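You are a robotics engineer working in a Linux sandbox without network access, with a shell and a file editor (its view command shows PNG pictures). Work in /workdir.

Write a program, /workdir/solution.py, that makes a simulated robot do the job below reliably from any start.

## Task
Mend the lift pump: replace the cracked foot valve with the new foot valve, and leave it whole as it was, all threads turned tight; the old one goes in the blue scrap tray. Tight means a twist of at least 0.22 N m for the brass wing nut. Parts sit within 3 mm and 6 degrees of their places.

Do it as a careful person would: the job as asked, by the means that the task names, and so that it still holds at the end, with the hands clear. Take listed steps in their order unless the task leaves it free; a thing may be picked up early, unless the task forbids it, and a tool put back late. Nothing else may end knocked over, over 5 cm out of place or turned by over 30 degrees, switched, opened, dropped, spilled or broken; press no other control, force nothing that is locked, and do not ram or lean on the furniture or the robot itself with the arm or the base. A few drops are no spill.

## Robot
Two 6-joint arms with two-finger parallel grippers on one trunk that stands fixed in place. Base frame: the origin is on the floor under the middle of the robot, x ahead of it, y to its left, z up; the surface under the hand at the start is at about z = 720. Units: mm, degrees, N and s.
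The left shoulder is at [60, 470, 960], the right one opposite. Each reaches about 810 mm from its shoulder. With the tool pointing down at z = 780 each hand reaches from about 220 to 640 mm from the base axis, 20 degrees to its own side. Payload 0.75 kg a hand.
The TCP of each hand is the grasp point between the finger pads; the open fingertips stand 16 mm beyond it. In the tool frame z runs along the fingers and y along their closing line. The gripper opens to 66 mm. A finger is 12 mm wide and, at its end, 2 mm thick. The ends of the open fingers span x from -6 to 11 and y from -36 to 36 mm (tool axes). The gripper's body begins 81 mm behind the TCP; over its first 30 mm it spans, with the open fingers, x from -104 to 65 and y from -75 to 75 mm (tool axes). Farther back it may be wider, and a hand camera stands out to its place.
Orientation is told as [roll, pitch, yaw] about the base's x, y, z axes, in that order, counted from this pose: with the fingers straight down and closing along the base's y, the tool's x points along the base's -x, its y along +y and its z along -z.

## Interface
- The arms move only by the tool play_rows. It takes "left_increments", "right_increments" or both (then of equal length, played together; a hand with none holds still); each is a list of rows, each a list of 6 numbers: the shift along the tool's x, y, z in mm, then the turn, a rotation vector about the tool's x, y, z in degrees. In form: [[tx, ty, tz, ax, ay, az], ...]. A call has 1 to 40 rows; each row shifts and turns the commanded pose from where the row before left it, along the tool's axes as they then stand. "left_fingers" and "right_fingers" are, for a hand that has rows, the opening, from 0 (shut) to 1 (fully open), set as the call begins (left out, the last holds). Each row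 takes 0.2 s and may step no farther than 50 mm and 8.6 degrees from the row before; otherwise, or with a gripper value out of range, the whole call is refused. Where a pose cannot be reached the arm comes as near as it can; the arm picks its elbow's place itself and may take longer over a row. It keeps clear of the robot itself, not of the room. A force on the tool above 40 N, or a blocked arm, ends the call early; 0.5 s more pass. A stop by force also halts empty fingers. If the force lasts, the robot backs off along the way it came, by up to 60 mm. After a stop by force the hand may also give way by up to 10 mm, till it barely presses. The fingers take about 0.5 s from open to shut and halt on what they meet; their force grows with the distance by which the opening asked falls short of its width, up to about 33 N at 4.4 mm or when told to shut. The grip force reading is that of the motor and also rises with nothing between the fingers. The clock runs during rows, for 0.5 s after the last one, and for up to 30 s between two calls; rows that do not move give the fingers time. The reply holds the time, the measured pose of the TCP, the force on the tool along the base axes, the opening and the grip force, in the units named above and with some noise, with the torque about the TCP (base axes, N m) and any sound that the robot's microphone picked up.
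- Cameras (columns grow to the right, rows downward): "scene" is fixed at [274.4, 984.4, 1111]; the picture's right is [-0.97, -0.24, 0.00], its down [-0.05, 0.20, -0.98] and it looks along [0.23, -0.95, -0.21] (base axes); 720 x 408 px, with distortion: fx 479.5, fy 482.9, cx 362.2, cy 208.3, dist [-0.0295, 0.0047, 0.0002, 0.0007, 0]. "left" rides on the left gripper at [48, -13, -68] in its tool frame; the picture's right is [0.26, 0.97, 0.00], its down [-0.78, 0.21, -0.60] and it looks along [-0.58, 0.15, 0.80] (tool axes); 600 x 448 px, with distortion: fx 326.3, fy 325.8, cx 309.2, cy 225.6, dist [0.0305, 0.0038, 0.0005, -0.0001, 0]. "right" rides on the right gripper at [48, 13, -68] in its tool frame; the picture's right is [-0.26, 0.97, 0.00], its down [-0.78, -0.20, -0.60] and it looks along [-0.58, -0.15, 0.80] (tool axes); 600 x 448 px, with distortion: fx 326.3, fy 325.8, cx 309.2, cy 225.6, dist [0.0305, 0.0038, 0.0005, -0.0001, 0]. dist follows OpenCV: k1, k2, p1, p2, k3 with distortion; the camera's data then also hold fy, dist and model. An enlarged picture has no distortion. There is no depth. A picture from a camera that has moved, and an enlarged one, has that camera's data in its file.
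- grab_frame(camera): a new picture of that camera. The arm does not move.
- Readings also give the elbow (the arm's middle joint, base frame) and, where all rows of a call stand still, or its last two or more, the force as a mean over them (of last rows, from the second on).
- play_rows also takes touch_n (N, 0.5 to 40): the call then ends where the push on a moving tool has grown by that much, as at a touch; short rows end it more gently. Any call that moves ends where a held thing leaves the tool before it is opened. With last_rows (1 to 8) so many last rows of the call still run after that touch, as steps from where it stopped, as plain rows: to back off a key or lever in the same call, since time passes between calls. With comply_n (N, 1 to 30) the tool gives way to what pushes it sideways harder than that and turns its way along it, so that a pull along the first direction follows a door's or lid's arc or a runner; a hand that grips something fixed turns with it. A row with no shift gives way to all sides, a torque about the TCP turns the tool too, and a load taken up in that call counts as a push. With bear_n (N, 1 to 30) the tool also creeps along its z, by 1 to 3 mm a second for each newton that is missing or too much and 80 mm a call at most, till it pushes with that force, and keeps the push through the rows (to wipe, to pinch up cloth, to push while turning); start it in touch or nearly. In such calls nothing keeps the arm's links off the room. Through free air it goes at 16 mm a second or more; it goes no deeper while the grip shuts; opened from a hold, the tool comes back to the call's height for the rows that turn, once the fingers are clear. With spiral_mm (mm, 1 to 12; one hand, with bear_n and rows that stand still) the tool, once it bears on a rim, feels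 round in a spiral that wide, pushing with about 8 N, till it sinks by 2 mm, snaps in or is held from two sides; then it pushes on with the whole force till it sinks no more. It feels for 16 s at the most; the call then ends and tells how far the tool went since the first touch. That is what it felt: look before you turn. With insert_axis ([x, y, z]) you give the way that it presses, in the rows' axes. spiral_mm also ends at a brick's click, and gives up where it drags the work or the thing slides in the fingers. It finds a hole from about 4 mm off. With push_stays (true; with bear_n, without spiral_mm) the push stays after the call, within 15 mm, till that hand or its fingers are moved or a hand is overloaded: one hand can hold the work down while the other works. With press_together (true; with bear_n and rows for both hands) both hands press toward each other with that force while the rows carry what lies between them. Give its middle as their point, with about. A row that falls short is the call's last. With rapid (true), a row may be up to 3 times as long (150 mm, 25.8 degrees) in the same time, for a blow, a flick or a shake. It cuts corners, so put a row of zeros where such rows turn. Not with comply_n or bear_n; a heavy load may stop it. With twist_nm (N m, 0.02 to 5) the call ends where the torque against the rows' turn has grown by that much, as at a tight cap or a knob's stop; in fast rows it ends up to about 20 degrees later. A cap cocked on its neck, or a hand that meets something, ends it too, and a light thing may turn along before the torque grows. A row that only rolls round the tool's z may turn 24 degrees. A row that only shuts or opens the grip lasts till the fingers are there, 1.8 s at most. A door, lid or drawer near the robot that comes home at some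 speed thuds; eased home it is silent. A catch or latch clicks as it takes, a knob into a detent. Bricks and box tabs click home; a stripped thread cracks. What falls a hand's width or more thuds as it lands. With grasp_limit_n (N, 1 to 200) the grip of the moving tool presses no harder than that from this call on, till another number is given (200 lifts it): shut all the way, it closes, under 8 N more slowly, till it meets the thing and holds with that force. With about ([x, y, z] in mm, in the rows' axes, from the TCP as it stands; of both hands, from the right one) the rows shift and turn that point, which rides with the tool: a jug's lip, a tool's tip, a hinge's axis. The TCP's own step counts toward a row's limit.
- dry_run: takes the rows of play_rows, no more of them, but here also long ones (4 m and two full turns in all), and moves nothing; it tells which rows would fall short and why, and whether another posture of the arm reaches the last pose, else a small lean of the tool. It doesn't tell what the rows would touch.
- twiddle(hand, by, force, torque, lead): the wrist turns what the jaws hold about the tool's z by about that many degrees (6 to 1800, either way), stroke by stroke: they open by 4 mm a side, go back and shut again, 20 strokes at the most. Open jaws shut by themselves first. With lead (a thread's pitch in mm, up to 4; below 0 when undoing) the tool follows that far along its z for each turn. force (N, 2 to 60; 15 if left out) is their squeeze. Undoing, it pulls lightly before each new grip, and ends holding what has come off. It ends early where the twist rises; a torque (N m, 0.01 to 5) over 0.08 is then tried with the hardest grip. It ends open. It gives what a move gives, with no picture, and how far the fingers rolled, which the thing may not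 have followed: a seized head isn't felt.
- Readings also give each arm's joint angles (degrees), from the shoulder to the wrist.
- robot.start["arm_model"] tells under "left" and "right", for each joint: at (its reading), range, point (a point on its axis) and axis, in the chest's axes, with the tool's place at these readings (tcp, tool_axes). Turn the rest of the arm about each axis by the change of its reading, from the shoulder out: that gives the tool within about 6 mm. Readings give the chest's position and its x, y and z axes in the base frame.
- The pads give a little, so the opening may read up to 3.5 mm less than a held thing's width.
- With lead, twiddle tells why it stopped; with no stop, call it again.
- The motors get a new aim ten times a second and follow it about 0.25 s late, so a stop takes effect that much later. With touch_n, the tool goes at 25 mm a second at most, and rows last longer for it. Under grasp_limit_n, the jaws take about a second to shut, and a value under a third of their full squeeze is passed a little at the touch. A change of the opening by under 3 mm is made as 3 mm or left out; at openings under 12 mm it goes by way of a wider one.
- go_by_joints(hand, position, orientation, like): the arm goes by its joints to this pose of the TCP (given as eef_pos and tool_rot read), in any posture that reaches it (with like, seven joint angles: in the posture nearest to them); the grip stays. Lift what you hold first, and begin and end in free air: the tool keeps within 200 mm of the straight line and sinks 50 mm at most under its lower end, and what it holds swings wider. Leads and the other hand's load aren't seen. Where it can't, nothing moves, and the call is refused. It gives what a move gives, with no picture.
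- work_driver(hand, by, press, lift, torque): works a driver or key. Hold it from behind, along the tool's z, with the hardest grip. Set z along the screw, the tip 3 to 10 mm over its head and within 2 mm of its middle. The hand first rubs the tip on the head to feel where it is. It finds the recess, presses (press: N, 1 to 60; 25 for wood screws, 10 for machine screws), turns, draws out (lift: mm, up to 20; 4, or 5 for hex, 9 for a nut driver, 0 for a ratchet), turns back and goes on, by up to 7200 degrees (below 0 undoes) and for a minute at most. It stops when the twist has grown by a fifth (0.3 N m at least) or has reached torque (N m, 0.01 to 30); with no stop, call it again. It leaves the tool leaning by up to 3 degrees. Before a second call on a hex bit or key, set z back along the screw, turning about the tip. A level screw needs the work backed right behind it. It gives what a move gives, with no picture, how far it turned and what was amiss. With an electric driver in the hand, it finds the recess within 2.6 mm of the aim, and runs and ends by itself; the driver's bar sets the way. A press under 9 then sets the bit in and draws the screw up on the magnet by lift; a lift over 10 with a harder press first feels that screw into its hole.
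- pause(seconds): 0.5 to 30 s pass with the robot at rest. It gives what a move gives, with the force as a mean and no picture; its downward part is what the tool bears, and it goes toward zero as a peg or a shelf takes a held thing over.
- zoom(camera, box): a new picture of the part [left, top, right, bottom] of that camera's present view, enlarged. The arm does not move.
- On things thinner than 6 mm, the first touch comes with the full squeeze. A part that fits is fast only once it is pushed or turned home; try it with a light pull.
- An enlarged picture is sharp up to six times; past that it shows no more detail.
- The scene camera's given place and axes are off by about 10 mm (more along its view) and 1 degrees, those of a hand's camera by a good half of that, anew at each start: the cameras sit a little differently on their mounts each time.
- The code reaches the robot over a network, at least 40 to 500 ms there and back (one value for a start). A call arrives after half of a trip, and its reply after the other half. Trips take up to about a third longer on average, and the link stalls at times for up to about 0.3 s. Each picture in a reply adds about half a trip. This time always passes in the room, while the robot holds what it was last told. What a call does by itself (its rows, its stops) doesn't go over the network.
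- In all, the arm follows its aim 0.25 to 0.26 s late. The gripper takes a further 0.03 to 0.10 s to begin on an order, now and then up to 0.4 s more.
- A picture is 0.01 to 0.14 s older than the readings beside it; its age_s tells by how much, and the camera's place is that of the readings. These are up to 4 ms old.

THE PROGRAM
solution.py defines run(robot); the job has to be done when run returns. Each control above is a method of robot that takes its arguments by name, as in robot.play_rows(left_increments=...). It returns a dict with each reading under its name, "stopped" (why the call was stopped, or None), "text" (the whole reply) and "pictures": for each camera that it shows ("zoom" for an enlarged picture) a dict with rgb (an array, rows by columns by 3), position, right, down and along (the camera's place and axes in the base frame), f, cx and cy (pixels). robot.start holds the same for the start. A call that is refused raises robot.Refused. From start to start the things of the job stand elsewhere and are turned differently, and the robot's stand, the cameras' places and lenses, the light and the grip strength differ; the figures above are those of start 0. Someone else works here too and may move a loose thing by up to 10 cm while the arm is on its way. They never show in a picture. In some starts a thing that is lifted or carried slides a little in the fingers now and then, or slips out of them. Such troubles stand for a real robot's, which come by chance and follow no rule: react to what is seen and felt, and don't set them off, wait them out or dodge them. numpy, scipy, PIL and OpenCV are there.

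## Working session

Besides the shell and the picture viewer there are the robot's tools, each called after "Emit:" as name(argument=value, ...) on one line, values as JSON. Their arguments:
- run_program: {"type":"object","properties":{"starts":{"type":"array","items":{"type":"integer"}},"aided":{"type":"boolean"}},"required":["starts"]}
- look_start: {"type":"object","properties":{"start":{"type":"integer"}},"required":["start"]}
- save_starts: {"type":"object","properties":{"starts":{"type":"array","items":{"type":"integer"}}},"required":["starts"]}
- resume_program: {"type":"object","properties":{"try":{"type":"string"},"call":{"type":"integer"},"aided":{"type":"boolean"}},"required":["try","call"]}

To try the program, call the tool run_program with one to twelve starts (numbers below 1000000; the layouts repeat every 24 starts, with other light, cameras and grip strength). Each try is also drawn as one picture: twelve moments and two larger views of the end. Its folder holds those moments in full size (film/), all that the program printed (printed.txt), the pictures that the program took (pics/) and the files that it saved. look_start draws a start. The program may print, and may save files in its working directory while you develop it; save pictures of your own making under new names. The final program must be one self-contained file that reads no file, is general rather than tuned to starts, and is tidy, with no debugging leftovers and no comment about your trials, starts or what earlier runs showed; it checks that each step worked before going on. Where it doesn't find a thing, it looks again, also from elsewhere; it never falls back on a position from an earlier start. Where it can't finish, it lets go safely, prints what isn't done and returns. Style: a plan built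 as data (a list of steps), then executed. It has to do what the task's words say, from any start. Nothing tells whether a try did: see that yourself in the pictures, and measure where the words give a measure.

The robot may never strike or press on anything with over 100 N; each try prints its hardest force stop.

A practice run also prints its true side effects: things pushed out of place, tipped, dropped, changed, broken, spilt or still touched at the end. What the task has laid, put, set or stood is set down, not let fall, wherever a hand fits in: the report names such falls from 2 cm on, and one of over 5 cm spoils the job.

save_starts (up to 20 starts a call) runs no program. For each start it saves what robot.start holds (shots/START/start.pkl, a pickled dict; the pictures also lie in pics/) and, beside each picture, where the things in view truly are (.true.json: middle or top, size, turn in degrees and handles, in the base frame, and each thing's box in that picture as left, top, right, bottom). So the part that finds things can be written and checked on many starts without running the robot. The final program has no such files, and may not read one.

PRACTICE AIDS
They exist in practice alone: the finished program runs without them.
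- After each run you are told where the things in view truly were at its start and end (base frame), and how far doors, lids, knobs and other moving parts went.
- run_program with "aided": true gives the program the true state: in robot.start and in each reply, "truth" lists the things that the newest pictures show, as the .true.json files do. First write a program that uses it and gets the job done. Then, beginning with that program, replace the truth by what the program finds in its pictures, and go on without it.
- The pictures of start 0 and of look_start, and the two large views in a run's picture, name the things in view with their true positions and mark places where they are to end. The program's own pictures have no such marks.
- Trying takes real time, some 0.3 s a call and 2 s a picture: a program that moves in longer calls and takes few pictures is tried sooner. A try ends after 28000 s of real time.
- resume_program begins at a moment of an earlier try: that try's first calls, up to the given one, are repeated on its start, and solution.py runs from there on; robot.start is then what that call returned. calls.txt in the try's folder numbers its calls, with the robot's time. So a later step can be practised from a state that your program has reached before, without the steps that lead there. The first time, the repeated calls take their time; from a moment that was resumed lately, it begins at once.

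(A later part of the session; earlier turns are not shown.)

```bash
cd /workdir && cat src/g_hand.py
```

```text
# ---------------------------------------------------------------- handling parts

class Grip(NamedTuple):
    tips: float  # height of the fingertips over the part's underside
    forward: float  # where the part's axis lies on the x of an upright tool
    width: float
    opening: float
    approach: float  # how far over the grip the fingers are clear of the part
    weight: float = 0.0
    yaws: tuple = tuple(range(0, 360, 15))


GRIPS = {
    "knob": Grip(18, 3, 34.5, 60, 24),
    "plunger": Grip(119, 3, 9, 34, 17),
    "head": Grip(14, 3, 24.5, 44, 20, 1.5),
    "nut": Grip(5, 0, 17.3, 49, 22, yaws=(90, 270)),
    "barrel": Grip(79, 3, 55, FULL_OPENING, 40, 5.5, (60, 120, 240, 300)),
    "valve": Grip(13, 3, 20.5, 33, 16, yaws=tuple(range(0, 360, 5))),
}
LEANING_ON_NUT = GRIPS["nut"]._replace(tips=3, forward=3, opening=34)
# For a part that lies anyhow: the height on its axis at which it is widest, and how far off the fingers are clear of it.
WAISTS = {"knob": (25, 36), "nut": (17, 28), "valve": (2, 44)}
SEARCH_PLACES = np.array([(-170, 40), (-110, -260), (-110, 230), (-230, -120), (20, 170), (20, -170)])
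STAND_OFF = {"barrel": 60}  # how much higher and farther off than usual a part is looked at
LEANS = (0, -6, -12, -16, -20, -24, -28)


def hand_at(x, y, tips, yaw, lean=0.0, forward=0.0):
    """The tool's pose with its fingertips at this height, leant about their closing line."""
    return upright(x, y, tips, yaw) @ pose(turn=(0, lean, 0)) @ DOWN @ pose((-forward, 0, -TIP[2]))


def grasp_of(name, yaw, lean):
    """The tool's pose in a part's own frame."""
    grip = LEANING_ON_NUT if lean and kind_of(name) == "nut" else GRIPS[kind_of(name)]
    return hand_at(0, 0, grip.tips, yaw, lean, grip.forward)


def swivelled(T, turn):
    """A pose in the hand, turned about the fingertips."""
    return pose(TIP, turn) @ shifted(T, -TIP)


def any_way_round(T):
    return [T @ upright(0, 0, 0, yaw) for yaw in range(0, 360, 5)]


class Handler:
    """Finds, takes, carries and places parts."""

    def __init__(self, arm):
        self.arm, self.bench, self.grip = arm, Bench(arm), GRIPS["knob"]

    @property
    def held(self):
        return next(iter(self.bench.riders(HAND)), None)

    def grips(self):
        """Whether the fingers are as far apart as the part between them is wide."""
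        return abs(self.arm.opening - self.grip.width) < 4

    def is_loose(self, name):
        """Whether a part is neither on the pump nor in the hand."""
        there = self.bench.where(name)
        return name not in SEATS or name != self.held and (norm(gap(there, SEATS[name])[:2]) > 12 or not stands(there))

    def in_seat(self, name, within=2.5):
        """Whether a part sits within so many mm of its seat, barrel and head within twice as many degrees."""
        if name not in self.bench.places or name in self.bench.riders(HAND):
            return False
        off = gap(self.bench.where(name), SEATS[name])
        return norm(off[:3]) < within and (name not in ("barrel", "head") or abs(off[5]) < 2 * within)

    def anchors(self):
        """The pump's parts that are in their seats; they help to tell where the camera is."""
        return {name: SEATED for name in ("head", "barrel") if self.in_seat(name, 6)}

    # ---- seeing

    def watch(self, name, point, tips, yaws=range(0, 360, 30)):
        """Takes a picture, from this height, of a place where a part may be."""
        points, off = self.bench.obstacles(), STAND_OFF.get(name, 0)
        views = [hand_at(point[0], point[1], tips + off, yaw, forward=-back - off) for yaw in yaws for back in (55, 120)]
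        best = max(views, key=lambda T: self.ease(T, self.arm.opening, points, self.bench.riders(HAND), 0.1))
        self.bench.travel(best, None if self.held else FULL_OPENING)
        return self.arm.picture()

    def likely_rests(self, name, shot, places):
        poses = [T for place in places for T in rests(name, place)]
        return sifted(shot[0], self.arm.calibration.camera(shot[1]), name, poses, 10)

    def spot(self, name, shot, places, poses=()):
        """Tries a loose part in these poses, and in the likeliest that it may have about each of the places."""
        guesses = [{name: T} for T in (*poses, *self.likely_rests(name, shot, places))]
        loose = self.bench.with_head(name, ON_TABLE)
        return bool(guesses) and name in self.bench.look(loose, 4 + BOUNDS[name].radius / 8, guesses, shot)

    def find(self, name, spot=None):
        """Seeks a loose part: where it was last, wherever its colours show, and all over the space by the pump."""
        ahead, visited = list(SEARCH_PLACES), []
        if name in self.bench.places:
            last = self.bench.where(name)[:2, 3]
            ahead = [last, *sorted(ahead, key=lambda place: norm(place - last))]
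        ahead *= 2
        while ahead and len(visited) < 18:
            place = ahead.pop(0)
            again = any(norm(place - other) < 30 for other in visited)
            visited.append(place)
            try:
                shot = self.watch(name, place, 260, (-90, 90)) if again else self.watch(name, place, 170)
            except Slip:
                raise
            except Trouble:
                continue
            hints = [hint for hint in self.bench.hints(name, shot, place, 330) if hint[0] < 170]
            if (spot or self.spot)(name, shot, hints):
                return
            ahead = [hint[:2] for hint in hints[:1] if all(norm(hint[:2] - other) > 40 for other in visited)] + ahead
        raise Trouble(f"the {name} is nowhere to be seen")

    def sight(self, name, shot=None):
        """Looks for a part at or near its known place."""
        bench, shot = self.bench, shot or self.arm.picture()
        there = bench.where(name)
        if bench.carriers.get(name) == "barrel":
            guesses = [{}, *({name: T} for T in TIPPED if name == "plunger")]
            return name in bench.look({name: ASTRAY[name], "barrel": ON_TABLE}, 8, guesses, shot)
        if self.is_loose(name):
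            place = place_of(name, there)
            return (self.spot(name, shot, [] if name == "barrel" and bench.scattered else [place], [there])
                    or self.spot(name, shot, bench.hints(name, shot, place, 130)))
        if kind_of(name) == "nut":
            on_rod = upright(*SEATS[name][:2, 3], there[2, 3], yaw_of(there))
            guesses = [{name: on_rod @ upright(0, 0, 0, yaw)} for yaw in (0, -25, 25, -55, 55, 90)]
            return name in bench.look({name: ON_ROD, **self.anchors()}, 3, guesses, shot)
        anchors = {other: SEATED for other in self.anchors() if other not in (name, *bench.riders(name))}
        if name in ("plunger", "knob"):
            heights = [there[2, 3] - SEATS[name][2, 3], *np.linspace(0, PLUNGER_STROKE, 7)]
            return name in bench.look({name: SLIDING, **anchors}, 4, [{name: raised(SEATS[name], h)} for h in heights], shot)
        guesses = [{}] + [{name: there @ upright(0, 0, 0, yaw)} for yaw in (-9, 9) if name == "barrel"]
        return name in bench.look({name: SEATED if self.in_seat(name, 6) else SHIFTED, **anchors}, 4, guesses, shot)

    def side_views(self, name):
        """Pictures of a part's known place from its right and from its left, each taken when it is asked for."""
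        x, y, z = middle_of(name, self.bench.where(name))
        return (self.watch(name, (x, y), max(170, z + 100), (45 * side, 75 * side)) for side in SIDES)

    def locate(self, name):
        """Looks for a part from where the hand is; then, if it should be on the pump, from two sides; then all over."""
        if self.sight(name):
            return
        if self.is_loose(name) or not any(self.sight(name, shot) for shot in self.side_views(name)):
            if kind_of(name) not in HEADINGS or self.bench.carriers.get(name):
                raise Trouble(f"the {name} is not seen")
            self.find(name)

    def is_home(self, name, within=2.5):
        self.locate(name)
        return self.in_seat(name, within)

    def check_hold(self, others=None):
        """Measures how the held part sits in the fingers."""
        bench, name = self.bench, self.held
        loose = {**bench.with_head(name, IN_HAND), **(others or {})}
        swung = [{name: swivelled(bench.places[name], (0, angle, 0)) @ upright(0, 0, 0, spin)}
                 for spin in ((0, -22, 22) if kind_of(name) == "nut" else [0]) for angle in (0, -12, 12, -24, 24)]
        if not (self.grips() and (name in bench.look(loose, 4) or name in bench.look(loose, 8, swung))):
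            raise Trouble(f"the {name} is not in the fingers as it should be")

    # ---- choosing

    def ease(self, tool, opening, points, cargo=(), strain=3.0):
        """How well the hand fits at a pose: its room in mm, less for a long reach or a far turn of the wrist."""
        arm, roll = self.arm, self.arm.roll_at(tool)
        return (min(self.bench.room(tool, opening, points, cargo), 22) - strain * max(0, arm.stretch(tool) - arm.REACH + 2)
                - 3 * max(0, abs(roll) - 160) - 0.01 * abs(roll) - 0.015 * abs(roll - arm.q[5]))

    def upright_grasp(self, name, destinations=(), rise=30.0):
        """The most upright grasp that has room, and reach to rise this far, here and at one of the destinations."""
        grip, points, there = GRIPS[kind_of(name)], self.bench.obstacles([name]), self.bench.where(name)

        def ease(tool):
            return min(self.ease(raised(tool, height), grip.opening, points) for height in (0, rise))

        rated = [(-99, -99, None)]
        for lean in LEANS:
            grasps = sorted((grasp_of(name, yaw, lean) for yaw in grip.yaws), key=lambda G: -ease(there @ G))
            for G in grasps[:1 if len(grip.yaws) > 4 else 4]:
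                if self.is_loose(name) and not self.arm.can_take(there @ G):
                    continue
                both = min(ease(there @ G), max(max(ease(T @ G) for T in destinations or [there]), -4))
                hides_spout = name == "barrel" and G[0, 0] > 0
                rated.append((min(both, 8) + 0.02 * both - 0.12 * abs(lean) - 2 * hides_spout, ease(there @ G), G))
            if max(entry[0] for entry in rated) > 5:
                break
        _, room, grasp = max(rated, key=lambda entry: entry[0])
        if room < (1 if self.is_loose(name) and kind_of(name) in WAISTS else -6):
            raise Cramped(f"the hand has no room at the {name}")
        return grip, grasp

    def most_promising(self, rated, what):
        """Of (rating, tool pose, thing), the thing with the best rating whose pose the joints can take."""
        for rating, tool, thing in sorted(rated, key=lambda entry: -entry[0]):
            if rating > -25 and self.arm.can_take(tool) and self.arm.can_take(raised(tool, 40)):
                return thing
        raise Trouble(f"the hand has no room to {what}")

    def rough_grasp(self, name):
        """Any grasp that has room; best, on a fallen part, is one across its axis and leant the way it has fallen."""
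        (waist, approach), points, there = WAISTS[kind_of(name)], self.bench.obstacles([name]), self.bench.where(name)
        body, tilt, rated = apply(there, SKINS[name]), tilt_of(there), []
        heading = np.degrees(np.arctan2(there[1, 2], there[0, 2])) if 25 < tilt < 155 else yaw_of(there)
        for turn in range(0, 360, 30):
            across = not stands(there) and (turn % 180 == 0 or tilt > 155 and kind_of(name) != "nut")
            point = apply(there, (0, 0, waist)) if across else middle_of(name, there)
            for lean in range(-42, 43, 7):
                tool = hand_at(*point, heading + turn, lean, 3) @ pose((0, 0, 8))
                tool = raised(tool, max(0, body[:, 2].min() - 1 - apply(tool, FINGERS[1][0].points)[:, 2].min()))
                local = apply(inv(tool), body)
                opening = min(FULL_OPENING, 2 * np.abs(local[np.abs(local[:, 0] - 3) < 14, 1]).max() + 16)
                ease = min(self.ease(tool @ pose((0, 0, -back)), opening, points) for back in (0, approach + 25))
                gain = -50 - abs(lean) / 4 if not across else abs(lean) if tilt > 155 else lean * np.cos(np.radians(turn))
                rating = min(3 * ease, 12 + 0.1 * ease) + 0.2 * min(gain, max(tilt - 55, 0))
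                rated.append((rating, tool, (Grip(waist, 3, np.nan, opening, approach), inv(there) @ tool)))
        return self.most_promising(rated, f"take the {name}")

    def most_upright(self, name, place):
        """The most nearly upright pose in which the hand can bring the held part to a place; the barrel stands or lies."""
        points, rated = self.bench.obstacles(), []
        for yaw in range(0, 360, 20):
            for lean in range(-96 if name == "barrel" else -48, 49, 6):
                T = resting(name, hand_at(0, 0, 0, yaw, lean) @ self.bench.places[name], place)
                if name == "barrel" and abs(wrap(tilt_of(T), 90)) > 8:
                    continue
                tool = self.tool_for(name, T)
                next_grasp = hand_at(*place[:2], 15, yaw, -0.8 * lean)
                ease = min(self.ease(G, self.grip.opening, points) for G in (tool, tool if stands(T) else next_grasp))
                rated.append((min(3 * ease, 15 + 0.1 * ease) - 0.15 * tilt_of(T) - 0.02 * abs(lean), tool, T))
        return self.most_promising(rated, f"stand the {name} up")

    def elbow_room(self, name, places):
        """How much more room than the hand needs a part has at each of these places, and leaves to all other things."""
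        bench = self.bench
        points = np.vstack([apply(bench.where(other), SKINS[other])[::3] for other in bench.places
                            if other != name and other not in bench.riders(name)])
        need = np.where(points[:, 2] > 70, 105, 55) + {"barrel": 50, "head": 50}.get(name, 0)
        return np.array([(norm(points[:, :2] - place) - need).min() for place in places])

    def free_place(self, name, margin=0.0):
        """A place on the table near the pump with elbow room, well within the arm's reach."""
        arm, rated = self.arm, []
        places = [(x, y) for x in range(-260, 1, 20) for y in range(-260, 301, 20)]
        for (x, y), room in zip(places, self.elbow_room(name, places)):
            ahead = apply(inv(arm.calibration.stand()), (x, y, 0))[0]
            stretch = arm.stretch(hand_at(x, y, 200 if name == "barrel" else 100, 0))
            spare = min(min(room, ahead - 310, arm.REACH - 25 - stretch) - margin, stretch - 290)
            rated.append((min(spare, 15) * 4 - 0.5 * np.hypot(x, y), x, y))
        return np.array([*max(rated)[1:], 0.0])

    def tool_for(self, name, T):
        """The tool's pose that gives the held part, or one that rides on it, this pose."""
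        return T @ inv(self.bench.where(name, tool=np.eye(4)))

    def easiest(self, name, poses, strain=3.0):
        points = self.bench.obstacles()
        return max(poses, key=lambda T: self.ease(self.tool_for(name, T), self.grip.opening, points, strain=strain))

    # ---- taking

    def adjust(self, goal, within, name):
        """Moves the hand a short way to a goal over a part, as exactly as the room about it allows."""
        arm, bench = self.arm, self.bench
        goal = arm.within_reach(goal)
        if bench.room(raised(goal, 15), arm.opening, bench.obstacles([name]), bench.riders(HAND)) > 11:
            return arm.settle(goal, within)
        for _ in range(3):
            off = gap(arm.tool, goal)
            if norm(off[:2]) > max(within, 1.2) or abs(off[2]) > 2:
                arm.move(goal, speed=40)

    def close_in(self, name, choose):
        """Brings the open fingers round a part, looking twice on the way. `choose` gives the grip and the grasp."""
        arm, bench = self.arm, self.bench
        stood = stands(bench.where(name))

        def hover(height):
            tool = bench.where(name) @ grasp
            return raised(tool, height) if grip in GRIPS.values() or not self.is_loose(name) else tool @ pose((0, 0, -height))

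        def is_still_there(within):
            before = hover(0)
            self.locate(name)
            if stands(bench.where(name)) != stood:
                raise Trouble(f"the {name} does not lie as it seemed to")
            off = gap(before, hover(0))
            return norm(off[:3]) < within and norm(off[3:]) < 20 and norm(gap(arm.tool, before)[:3]) < grip.approach + 45

        for _ in range(6):
            grip, grasp = choose()
            self.grip = grip
            bench.travel(hover(grip.approach + 25), grip.opening)
            if is_still_there(20):
                self.adjust(hover(grip.approach), 1.5, name)
                if is_still_there(5):
                    self.adjust(hover(grip.approach), 1.2, name)
                    arm.feel(hover(0), speed=40)
                    return arm.touch_up(hover(0))
        raise Trouble(f"the hand could not be lined up with the {name}")

    def shut_on(self, name):
        self.arm.grip(0)
        if not self.grips():
            raise Trouble(f"the fingers missed the {name}")

    def hold(self, name):
        """Notes that the part is in the hand, midway between the fingers, which square it if it is nearly so."""
        self.bench.put(name, self.bench.where(name), HAND)
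        T = self.bench.places[name]
        if abs(T[1, 2]) < 0.4:
            T = swivelled(T, np.degrees(np.cross(T[:3, 2], T[:3, 2] * (1, 0, 1))))
        self.bench.places[name] = shifted(T, (0, -middle_of(name, T)[1], 0))
        self.arm.load = self.grip.weight

    def reach_for(self, name, destinations=(), rise=30.0):
        """Shuts the fingers on a part that stands upright."""
        self.close_in(name, lambda: self.upright_grasp(name, destinations, rise))
        self.shut_on(name)

    def is_handy(self, name):
        """Whether a part stands upright where the hand has room for it."""
        try:
            return stands(self.bench.where(name)) and bool(self.upright_grasp(name))
        except Cramped:
            return False

    def make_handy(self, name):
        """Brings a loose part into the open and stands it up: it is taken leaning one way and set down leaning the other."""
        for _ in range(7):
            if kind_of(name) not in WAISTS or not self.is_loose(name) or self.is_handy(name):
                return
            self.close_in(name, lambda: self.rough_grasp(name))
            if 3 < self.arm.grip(0) < self.grip.opening - 4:
                self.hold(name)
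                self.arm.move(raised(self.arm.tool, 35), speed=60)
                self.lay_aside()
            else:
                self.back_off()
            self.locate(name)
        raise Trouble(f"the {name} could not be stood up in the open")

    def suits(self, name, destinations):
        """Whether the hand, as it holds a part, has room to bring it to one of these poses."""
        points = self.bench.obstacles()
        return any(self.ease(self.tool_for(name, T), self.grip.opening, points) > 4 for T in destinations)

    def pick_up(self, name, destinations=(), rise=30.0):
        """Lifts a part, unless it is in the hand already. A hold that suits no destination is changed in the open."""
        for last in (False, True):
            if self.held != name:
                self.make_handy(name)
                self.reach_for(name, destinations, rise)
                self.hold(name)
                self.arm.move(raised(self.arm.tool, 28), speed=60)
            self.check_hold()
            if last or not destinations or self.suits(name, destinations):
                return
            self.park(name)

    # ---- placing

    def back_off(self):
        """Opens the fingers and draws them clear of the part. Empty ones, which could jam, open afterward."""
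        arm, way = self.arm, self.grip.approach + 12
        arm.load = 0.0
        arm.relax()
        if arm.opening > 3 and arm.grip(self.grip.opening) < self.grip.opening - 4:
            arm.grip(arm.opening - 3)
        if lean_of(arm.tool) < 55:
            arm.move(raised(arm.tool, way), speed=60)
        else:
            arm.move(arm.tool @ pose((0, 0, -way)), speed=60)
            arm.move(hand_at(*apply(arm.tool, TIP)[:2], 200, yaw_of(arm.tool)))
        if arm.opening < self.grip.opening - 4:
            arm.grip(self.grip.opening)

    def set_down(self, name, place, by_sight=True):
        """Lowers the held part till it rests in this pose, and lets it go."""
        arm, bench = self.arm, self.bench
        floor = place_of(name, place)[2]
        bench.travel(self.tool_for(name, raised(place, 36)))
        if by_sight:
            self.check_hold()
        arm.move(self.tool_for(name, raised(place, 10)), speed=60)
        sunk = raised(arm.tool, floor - 5 - place_of(name, bench.where(name))[2])
        arm.load = 0.0
        arm.feel(sunk)
        there = bench.where(name)
        turn = upright(0, 0, 0, yaw_of(there)) if stands(place) else there
        bench.put(name, resting(name, turn, (*middle_of(name, there)[:2], floor)))
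        self.back_off()

    def park(self, name):
        """Sees to it that a part which is off the pump stands on the table, the barrel in nothing's way."""
        if name == "barrel" and self.held != name and self.elbow_room(name, [self.bench.where(name)[:2, 3]]) < -30:
            self.pick_up(name)
        if self.held == name:
            self.set_down(name, self.easiest(name, any_way_round(pose(self.free_place(name)))))
        self.locate(name)
        self.make_handy(name)

    def line_up(self, name, T, within, others=None):
        """Brings the held part to a pose in free air, by sight."""
        for _ in range(4):
            self.check_hold(others)
            off = gap(self.bench.where(name), T)
            if norm(off[:2]) < within and abs(off[2]) < 2.5 and norm(off[3:]) < 1.5:
                return
            self.adjust(self.tool_for(name, T), within * 0.7, name)

    def insert(self, name, seat, force, within):
        """Lowers the held part to its seat and presses on it. Tells whether it is down, to within this height."""
        arm, bench = self.arm, self.bench
        if arm.feel(raised(arm.tool, seat[2, 3] - bench.where(name)[2, 3]), speed=20):
            raise Trouble(f"something is in the way of the {name}")
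        arm.bear(-force - arm.load)
        self.check_hold(self.anchors())
        off = gap(seat, bench.where(name))
        return -3 < off[2] < within and norm(off[:2]) < 3.5

    def lay_aside(self):
        """Sets the held part down at a free place, as nearly upright as the hand can."""
        name = self.held
        self.set_down(name, self.most_upright(name, self.free_place(name, 45)), by_sight=False)

    def rises(self):
        """Lifts the hand a little. Tells whether what it holds has let it."""
        before = self.arm.tool
        self.arm.feel(raised(before, 22))
        return self.arm.tool[2, 3] > before[2, 3] + 7

    def note_fall(self, name):
        """Notes that a part is no longer in the hand but somewhere below it."""
        there = self.bench.where(name)
        seated = norm(gap(there, SEATS[name])[:2]) < 12
        height = THREAD_TOP if kind_of(name) == "nut" else SEATS[name][2, 3]
        self.bench.put(name, upright(*there[:2, 3], height if seated else 0, yaw_of(there)))

    def free_hand(self, trouble, keep):
        """Gets the hand clear after a trouble. A part that it still holds well it may keep; one stuck fast it leaves."""
        if not self.held:
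            self.back_off()
        elif self.arm.opening < 3 or isinstance(trouble, Slip) or not self.rises():
            self.note_fall(self.held)
            self.back_off()
        elif not (keep and self.grips()):
            self.lay_aside()
```

```bash
cd /workdir && cat src/f_bench.py src/b_model.py
```

```text
# ---------------------------------------------------------------- knowing where things are

# How far a part may be from where it is thought to be: along and about x, y and z.
SEATED = np.array([0.7, 0.7, 0.4, 0.3, 0.3, 2.0])
SHIFTED = np.array([1.5, 1.5, 3.0, 1.0, 1.0, 5.0])
ON_ROD = np.array([0.3, 0.3, 0.5, 0.3, 0.3, 12.0])
SLIDING = np.array([0.7, 0.7, 5.0, 0.3, 0.3, 0.0])
ON_TABLE = np.array([10.0, 10.0, 0.0, 0.0, 0.0, 10.0])
FALLEN = np.array([10.0, 10.0, 0.5, 2.5, 2.5, 18.0])
RIDING = np.array([0.4, 0.4, 0.3, 0.3, 0.3, 3.0])
PROPPED = np.array([10.0, 10.0, 2.0, 5.0, 5.0, 15.0])
ASTRAY = {"barrel": ON_TABLE, "head": np.array([5.0, 5.0, 2.0, 4.0, 4.0, 12.0]),
          "plunger": np.array([1.0, 1.0, 4.0, 4.0, 4.0, 0.0])}
HANGING = np.array([0.7, 0.7, 3.0, 1.5, 0.5, 2.0])
IN_HAND = np.array([2.0, 0.8, 2.0, 1.0, 2.5, 4.0])  # in the tool's axes, at the fingertips
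HAND = "hand"

# The hand keeps out from behind the pump, where the leaflet leans, and off the robot's own stand.
BEHIND_PUMP = np.array([(0.55 * z, y, z) for z in range(0, 340, 14) for y in range(-350, 351, 14)])
OWN_STAND = np.array([(x, y, z) for y in range(-640, 641, 16)
                      for x, z in ((185, 790), (185, 815), (185, 840), (160, 840), (140, 840), (140, 880), (140, 920))])


def play_of(name, T):
    """How far a loose part may be from the way it is thought to rest."""
    if not stands(T):
        return FALLEN
    return PROPPED if name == "barrel" and min(T[2, 3], abs(T[2, 3] - SEATS[name][2, 3])) > 1.5 else ON_TABLE


class Bench:
    """Where each part is thought to be: in the world, in the hand, or riding on another part."""

    def __init__(self, arm):
        self.arm, self.carriers = arm, {}
        self.places = {name: seat for name, seat in SEATS.items() if name != "new valve"}
        self.scattered = False  # whether a fall may have shifted the barrel's riders

    def where(self, name, places=None, tool=None):
        T, carrier = (places or self.places)[name], self.carriers.get(name)
        if carrier == HAND:
            return (self.arm.tool if tool is None else tool) @ T
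        return T if carrier is None else self.where(carrier, places, tool) @ T

    def put(self, name, T, carrier=None):
        """Notes that a part has this pose in the world and from now on moves with the carrier."""
        frame = self.arm.tool if carrier == HAND else self.where(carrier) if carrier else np.eye(4)
        self.places[name], self.carriers[name] = inv(frame) @ T, carrier

    def forget(self, *names):
        for name in names:
            self.places.pop(name, None)
            self.carriers.pop(name, None)

    def riders(self, carrier):
        direct = [name for name, its in self.carriers.items() if its == carrier]
        return direct + [name for rider in direct for name in self.riders(rider)]

    def traced_with(self, name):
        return [name] if self.scattered else [name, *self.riders(name)]

    def with_head(self, name, spread):
        """What is loose when a part is: the head has some play on the barrel that carries it."""
        return {name: spread, **({"head": RIDING} if "head" in self.traced_with(name)[1:] else {})}

    def fit(self, shot, loose, guess, error, eye=None):
        """Fits the camera and the loose parts, each free by its six spreads, to a picture."""
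        view, q = shot
        calibration = self.arm.calibration
        camera, root, mount = calibration.camera(q), calibration.root, calibration.mount()
        known = {**self.places, **guess}
        traced = list(dict.fromkeys([*loose, *(part for name in loose for part in self.traced_with(name)), "base"]))
        names = traced + [name for name in known if name not in traced]
        spreads = np.array([play_of(name, known[name]) if spread is ON_TABLE else spread
                            for name, spread in loose.items()]).reshape(-1, 6)
        pivots = [TIP if loose[name] is IN_HAND else known[name][:3, 3] for name in loose]
        fingers = finger_bodies(mount, self.arm.opening)

        def places(x):
            moves = np.zeros(spreads.shape)
            moves[spreads > 0] = x[6:] * spreads[spreads > 0]
            return {**known, **{name: pose(pivot + move[:3], move[3:]) @ shifted(known[name], -pivot)
                                for name, move, pivot in zip(loose, moves, pivots)}}

        def bodies(x):
            there, moved = camera @ nudge(root @ x[:6]), places(x)
            tool, from_world = there @ inv(mount), inv(there)
            return [(SHAPES[name], from_world @ self.where(name, moved, tool)) for name in names] + fingers

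        x = np.zeros(6 + np.count_nonzero(spreads))
        if eye is not None:
            x[:6] = np.linalg.solve(root, six(inv(camera) @ eye))
        reaches = narrowing(view, norm(apply(bodies(x)[0][1], BOUNDS[names[0]].middle)), error)
        fit = Fit(view, bodies, len(traced), x, reaches)
        fit.names, fit.places, fit.guess = traced, places(fit.x), guess
        fit.own = {name: [traced.index(part) for part in self.traced_with(name)] for name in traced}
        return fit

    def look(self, loose, error=4.0, guesses=({},), shot=None, eye=None):
        """Takes in what a picture shows of the loose parts. Gives the names of those that it shows.

        Of several guesses at the first part the best is taken; the first wins if it is good or nearly as good.
        """
        shot = shot or self.arm.picture()
        calibration, fits = self.arm.calibration, []
        calibration.expect(shot[1])
        for guess in guesses:
            seats = {name: SEATS[name] for name in loose if loose[name] is SEATED}
            fits.append(self.fit(shot, loose, {**seats, **guess}, error, eye))
            own = fits[0].own[fits[0].names[0]]
            if fits[0].share(own) > 0.8:
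                break
        fit = max(fits, key=lambda f: f.merit(own) + 3 * (f is fits[0]))
        seen = [name for name in loose if fit.shows(fit.own[name], 0.36 if loose[name] is SEATED else 0.45)
                and not fit.lacks(fit.own[name][:1])]
        if len(seen) < len(loose):
            guess = {name: T for name, T in fit.guess.items() if name in seen}
            fit = self.fit(shot, {name: loose[name] for name in seen}, guess, error, eye)
        if not fit.shows():
            return []
        mount = calibration.mount()
        calibration.learn(fit.x[:6], fit.cov[:6, :6])
        for name in seen:
            in_hand = self.carriers.get(name) == HAND
            self.places[name] = (calibration.mount() @ inv(mount) if in_hand else np.eye(4)) @ fit.places[name]
        return seen + ["base"] * fit.shows(fit.own["base"])

    def over_tray(self, point):
        return "tray" in self.places and np.all(np.abs(apply(inv(self.where("tray")), point)[:2]) < TRAY)

    def unexplained(self, name, shot):
        """Which pixels show neither the fingers nor a known thing that could be taken for this part."""
        (view, q), calibration = shot, self.arm.calibration
        from_world = inv(calibration.camera(q))
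        bodies = [(SHAPES[other], from_world @ self.where(other)) for other in self.places
                  if other != name and other not in self.riders(name)]
        grid = np.stack(np.meshgrid(*(np.arange(1.5, n, 4) for n in view.size)), -1)
        paint = cast(bodies + finger_bodies(calibration.mount(), self.arm.opening), view.rays(grid.reshape(-1, 2)))[1]
        grounds = [NONE, WOOD, PAPER, BLUE, *{GREEN} - {hull.paint for hull in SHAPES[name]}]
        free = np.isin(paint, grounds).reshape(grid.shape[:2]).astype(np.float32)
        return cv2.resize(cv2.erode(free, np.ones((3, 3))), view.rgb.shape[1::-1])

    def shelves(self, name):
        """What a loose part can come to rest on, over the table: the middle and the half size of each top."""
        plate = (upright(0, 0, PLATE_TOP), PLATE)
        if kind_of(name) in ("nut", "knob"):
            return [plate, (raised(self.where("head"), HEAD_TOP), HEAD)]
        if name == "barrel":
            return [(raised(SEATS[name], 6), np.full(2, FOOT))]
        return [(SEATS[name], np.full(2, 15)), plate] if name in SEATS else []

    def hints(self, name, shot, middle, reach):
        """Where on the table, in the tray or on the pump, within reach of the middle, a part's colours show."""
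        camera, marks, places = self.arm.calibration.camera(shot[1]), MARKS.get(name) or MARKS[kind_of(name)], []
        for x, y in spots(shot[0], camera, marks, middle, reach, 3, self.unexplained(name, shot)):
            low = np.array([x, y, 0.0])
            if (np.abs(low[:2]) - PLATE).max() > 0:
                places.append(low + (0, 0, TRAY_FLOOR * (name != "tray" and self.over_tray(low))))
            for shelf, half in self.shelves(name):
                high = low + (camera[:3, 3] - low) * shelf[2, 3] / camera[2, 3]
                in_foot = half is PLATE and norm(high[:2]) < FOOT
                if (np.abs(apply(inv(shelf), high)[:2]) - half).max() < 5 and not in_foot:
                    places.append(high)
        return places

    def obstacles(self, but=()):
        """Points on all that stands about, but for these parts and what the hand carries."""
        skipped = {*but, *self.riders(HAND), *(rider for name in but for rider in self.riders(name))}
        farthest = max(self.where(name)[0, 3] for name in self.places if name not in self.riders(HAND))
        return np.vstack([BEHIND_PUMP + (max(80, farthest + 35), 0, 0), apply(self.arm.calibration.stand(), OWN_STAND),
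                          *(apply(self.where(name), SKINS[name]) for name in self.places if name not in skipped)])

    def room(self, tool, opening, points, cargo=()):
        """How near the hand at a pose, and the cargo in it, comes to the points."""
        local = apply(inv(tool), points[norm(points - tool[:3, 3]) < 280])
        beside = np.c_[local[:, 0], np.abs(local[:, 1]) - opening / 2, local[:, 2]]
        body = HANDS[self.arm.hand]
        lowest = min(apply(tool, hull.points)[:, 2].min() for hull in body)
        return min(lowest, *(hull.distance(local) for hull in body), *(hull.distance(beside) for hull in FINGERS[1]),
                   *(BOUNDS[name].distance(apply(inv(self.where(name, tool=np.eye(4))), local)) for name in cargo))

    def is_narrow(self, tool, opening):
        return self.room(tool, opening, self.obstacles(), self.riders(HAND)) < 11

    def travel(self, goal, opening=None):
        """Goes up as little as needed, across, and down to the goal."""
        arm, points, cargo = self.arm, self.obstacles(), self.riders(HAND)
        start, widest = arm.tool, max(arm.opening, opening or 0)
        for height in max(start[2, 3], goal[2, 3]) + np.arange(0, 330, 15):
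            up, over = raised(start, height - start[2, 3]), raised(goal, height - goal[2, 3])
            if all(self.room(T, widest, points, cargo) > 12 for T in arm.line(up, over, 100)):
                break
        else:
            raise Trouble("the hand finds no free way")
        if height > start[2, 3] and self.is_narrow(start, arm.opening):
            arm.move(up, speed=70)
            up = arm.tool
        if height > goal[2, 3] and self.is_narrow(goal, opening or arm.opening):
            arm.move(up, over, opening=opening)
            arm.settle(arm.within_reach(over), 1.0)
            arm.move(goal, speed=60)
        else:
            arm.move(up, over, goal, opening=opening)


# ---------------------------------------------------------------- the pump's parts
# The world frame is the pump's: origin on the table under its axis, the spout toward -x, the tie rods on y.
# A part's own origin is the middle of its underside.

TABLE_Z = 720.0
ROD_Y, ROD_TOP, PLUNGER_STROKE = 52.0, 162.0, 59.0
PITCH, THREAD_TOP = 1.25, 159.4
PLATE, PLATE_TOP, FOOT = np.array([65.0, 100.0]), 20.0, 38.0
HEAD, HEAD_TOP = np.array([29.0, 65.0]), 12.0
TRAY, TRAY_FLOOR = np.array([47.0, 62.0]), 4.0
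SIDES = (1, -1)


def base_shape():
    """The wooden plate with its label, the foot with its inlet pipe, and the tie rods on their lugs."""
    plate = [(sx * (PLATE[0] - chamfer), sy * (PLATE[1] - chamfer), z) for sx in SIDES for sy in SIDES
             for chamfer, z in ((0, 0), (0, PLATE_TOP - 1.5), (1.5, PLATE_TOP))]
    lugs = [np.vstack([ring(9, z, (0, side * ROD_Y), 24) for z in (20, 32)]
                      + [(x, side * 28, z) for x in (-22, 22) for z in (20, 32)]) for side in SIDES]
    return [Hull(plate, WOOD), box((-63.3, -41), (-50.3, 10), (19, 20.1), PAPER),
            drum(FOOT, 20, 48.5, GREEN), drum(29.5, 36, 48.5, NONE), pipe((35, 0, 30), (85, 0, 30), 7, BRASS, traced=False),
            *[Hull(lug, GREEN, traced=False) for lug in lugs],
            *[turned([(3.9, 32), (3.9, ROD_TOP - 0.3), (3.6, ROD_TOP)], STEEL, (0, side * ROD_Y), 24) for side in SIDES]]


def valve_shape(disc, boss):
    return [drum(27, 0, 4, disc), turned([(11, 4), (11, 21.5), (9.5, 23)], boss, n=32)]


def barrel_shape():
    elbow = pose((-52.1, 0, 61.3))
    spout = [apply(elbow @ pose(turn=(0, -bend - 90, 0)), ring(7.85, on, (10.3, 0), 24))
             for bend, on in ((0, -26.1), (0, 0), (30, 0), (60, 0), (60, 14))]
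    return [drum(28, 0, 100, GREEN), drum(23, 0, 100, NONE), pipe((-26, 0, 71.6), (-32.5, 0, 71.6), 9.2, GREEN),
            *[Hull(np.vstack(pair), GREEN) for pair in zip(spout, spout[1:])]]


def head_shape():
    web = [(-8, -ROD_Y), (8, -ROD_Y), (28.2, 0), (8, ROD_Y), (-8, ROD_Y), (-28.2, 0)]
    return [drum(28.8, 0, 12, GREEN), *[drum(12.9, 0, 12, GREEN, (0, side * ROD_Y), 32) for side in SIDES],
            prism(web, 0.6, 11.4, GREEN), drum(12.9, 12, 24, BRASS, n=32), drum(5.7, 0, 24, NONE, n=24),
            *[drum(4.5, 0, 12, NONE, (0, side * ROD_Y), 24) for side in SIDES]]


def nut_shape():
    wing = [(8, 2), (8, 12), (12.4, 25), (19.6, 25), (22, 17.8), (18.1, 10), (12, 2)]
    return [drum(9.45, 0, 12.9, BRASS, n=32), drum(4.2, 0, 12.9, NONE, n=24),
            *[Hull([(x, side * y, z) for x in (-2.2, 2.2) for y, z in wing], BRASS) for side in SIDES]]


def tray_shape():
    label = box((-50.2, -49), (-36, 36), (2, 25), PAPER)
    return [Hull(np.vstack([rounded(*TRAY, 11, 0), *(rounded(*TRAY + 3, 14, z) for z in (4, 28))]), BLUE),
            Hull(np.vstack([rounded(*TRAY, 11, z) for z in (TRAY_FLOOR, 28)]), NONE), label]


SHAPES = {
    "base": base_shape(),
    "old valve": valve_shape(DARK, GREEN),
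    "new valve": valve_shape(LEATHER, BRASS),
    "barrel": barrel_shape(),
    "plunger": [drum(22.5, 0, 22, LEATHER), turned([(5, 22), (5, 129.5), (3.5, 131)], STEEL, n=24)],
    "head": head_shape(),
    "left nut": nut_shape(),
    "right nut": nut_shape(),
    "knob": [drum(11.9, 0, 16, RED), turned([(11.9, 16), (17.9, 19.5), (17.9, 31.2), (10.6, 37)], RED)],
    "tray": tray_shape(),
}
SKINS = {name: skin(hulls) for name, hulls in SHAPES.items()}
BOUNDS = {name: box(*zip(points.min(0), points.max(0))) for name, points in SKINS.items()}
SEATS = {"base": np.eye(4), "old valve": upright(0, 0, 36), "new valve": upright(0, 0, 36), "barrel": upright(0, 0, 40),
         "plunger": upright(0, 0, 59), "head": upright(0, 0, 140), "left nut": upright(0, ROD_Y, 152),
         "right nut": upright(0, -ROD_Y, 152), "knob": upright(0, 0, 174)}
ON_BARREL = {name: inv(SEATS["barrel"]) @ SEATS[name] for name in ("head", "plunger")}

# The fingertips stand 16 mm beyond the TCP, and their middle lies a little toward the camera.
TIP = np.array([3.5, 0.0, 16.0])
FULL_OPENING = 66.0


def finger_shape(side):
    def section(up):
        return [(x, side * y, 16 - up) for x in (-1.44 - 0.37 * up, 8.46 + 0.2 * up)
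                for y in (-0.2 + 0.1 * up, 1.6 + 0.43 * up)]
    knuckle = [(14 + 15 * np.cos(a), side * y, -47 + 15 * np.sin(a))
               for a in np.arange(12) * np.pi / 6 for y in (8, 25)]
    return [Hull(section(0) + section(48), DARK),
            Hull(knuckle + section(48) + [(-30, side * 8, -55), (-30, side * 28, -55)], DARK, traced=False),
            box((-16, 21), (side * 8, side * 28), (-75, -58), traced=False)]


FINGERS = {side: finger_shape(side) for side in SIDES}


def hand_shape(camera_side):
    """The hand behind its fingers: rail, motor, wrist, a bracket with its housing, and the camera on its stalk."""
    return [box((-19, 20), (-76, 76), (-98, -73)), box((-36, 18), (-19, 19), (-130, -86)),
            box((-40, 22), (-32, 32), (-240, -126)),
            Hull([(x, y, z) for x, z in ((-36, -86), (-72, -113), (-72, -135), (-36, -135)) for y in (-17, 17)], DARK),
            Hull([(x, y, z) for x, z in ((-68, -113), (-106, -94), (-122, -118), (-80, -138)) for y in (-25, 25)], DARK),
            box((20, 66), (3 * camera_side, 23 * camera_side), (-97, -74))]


HANDS = {"left": hand_shape(-1), "right": hand_shape(1)}


def finger_bodies(mount, opening):
    return [(FINGERS[s], inv(mount) @ pose((0, s * opening / 2, 0))) for s in SIDES]
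```

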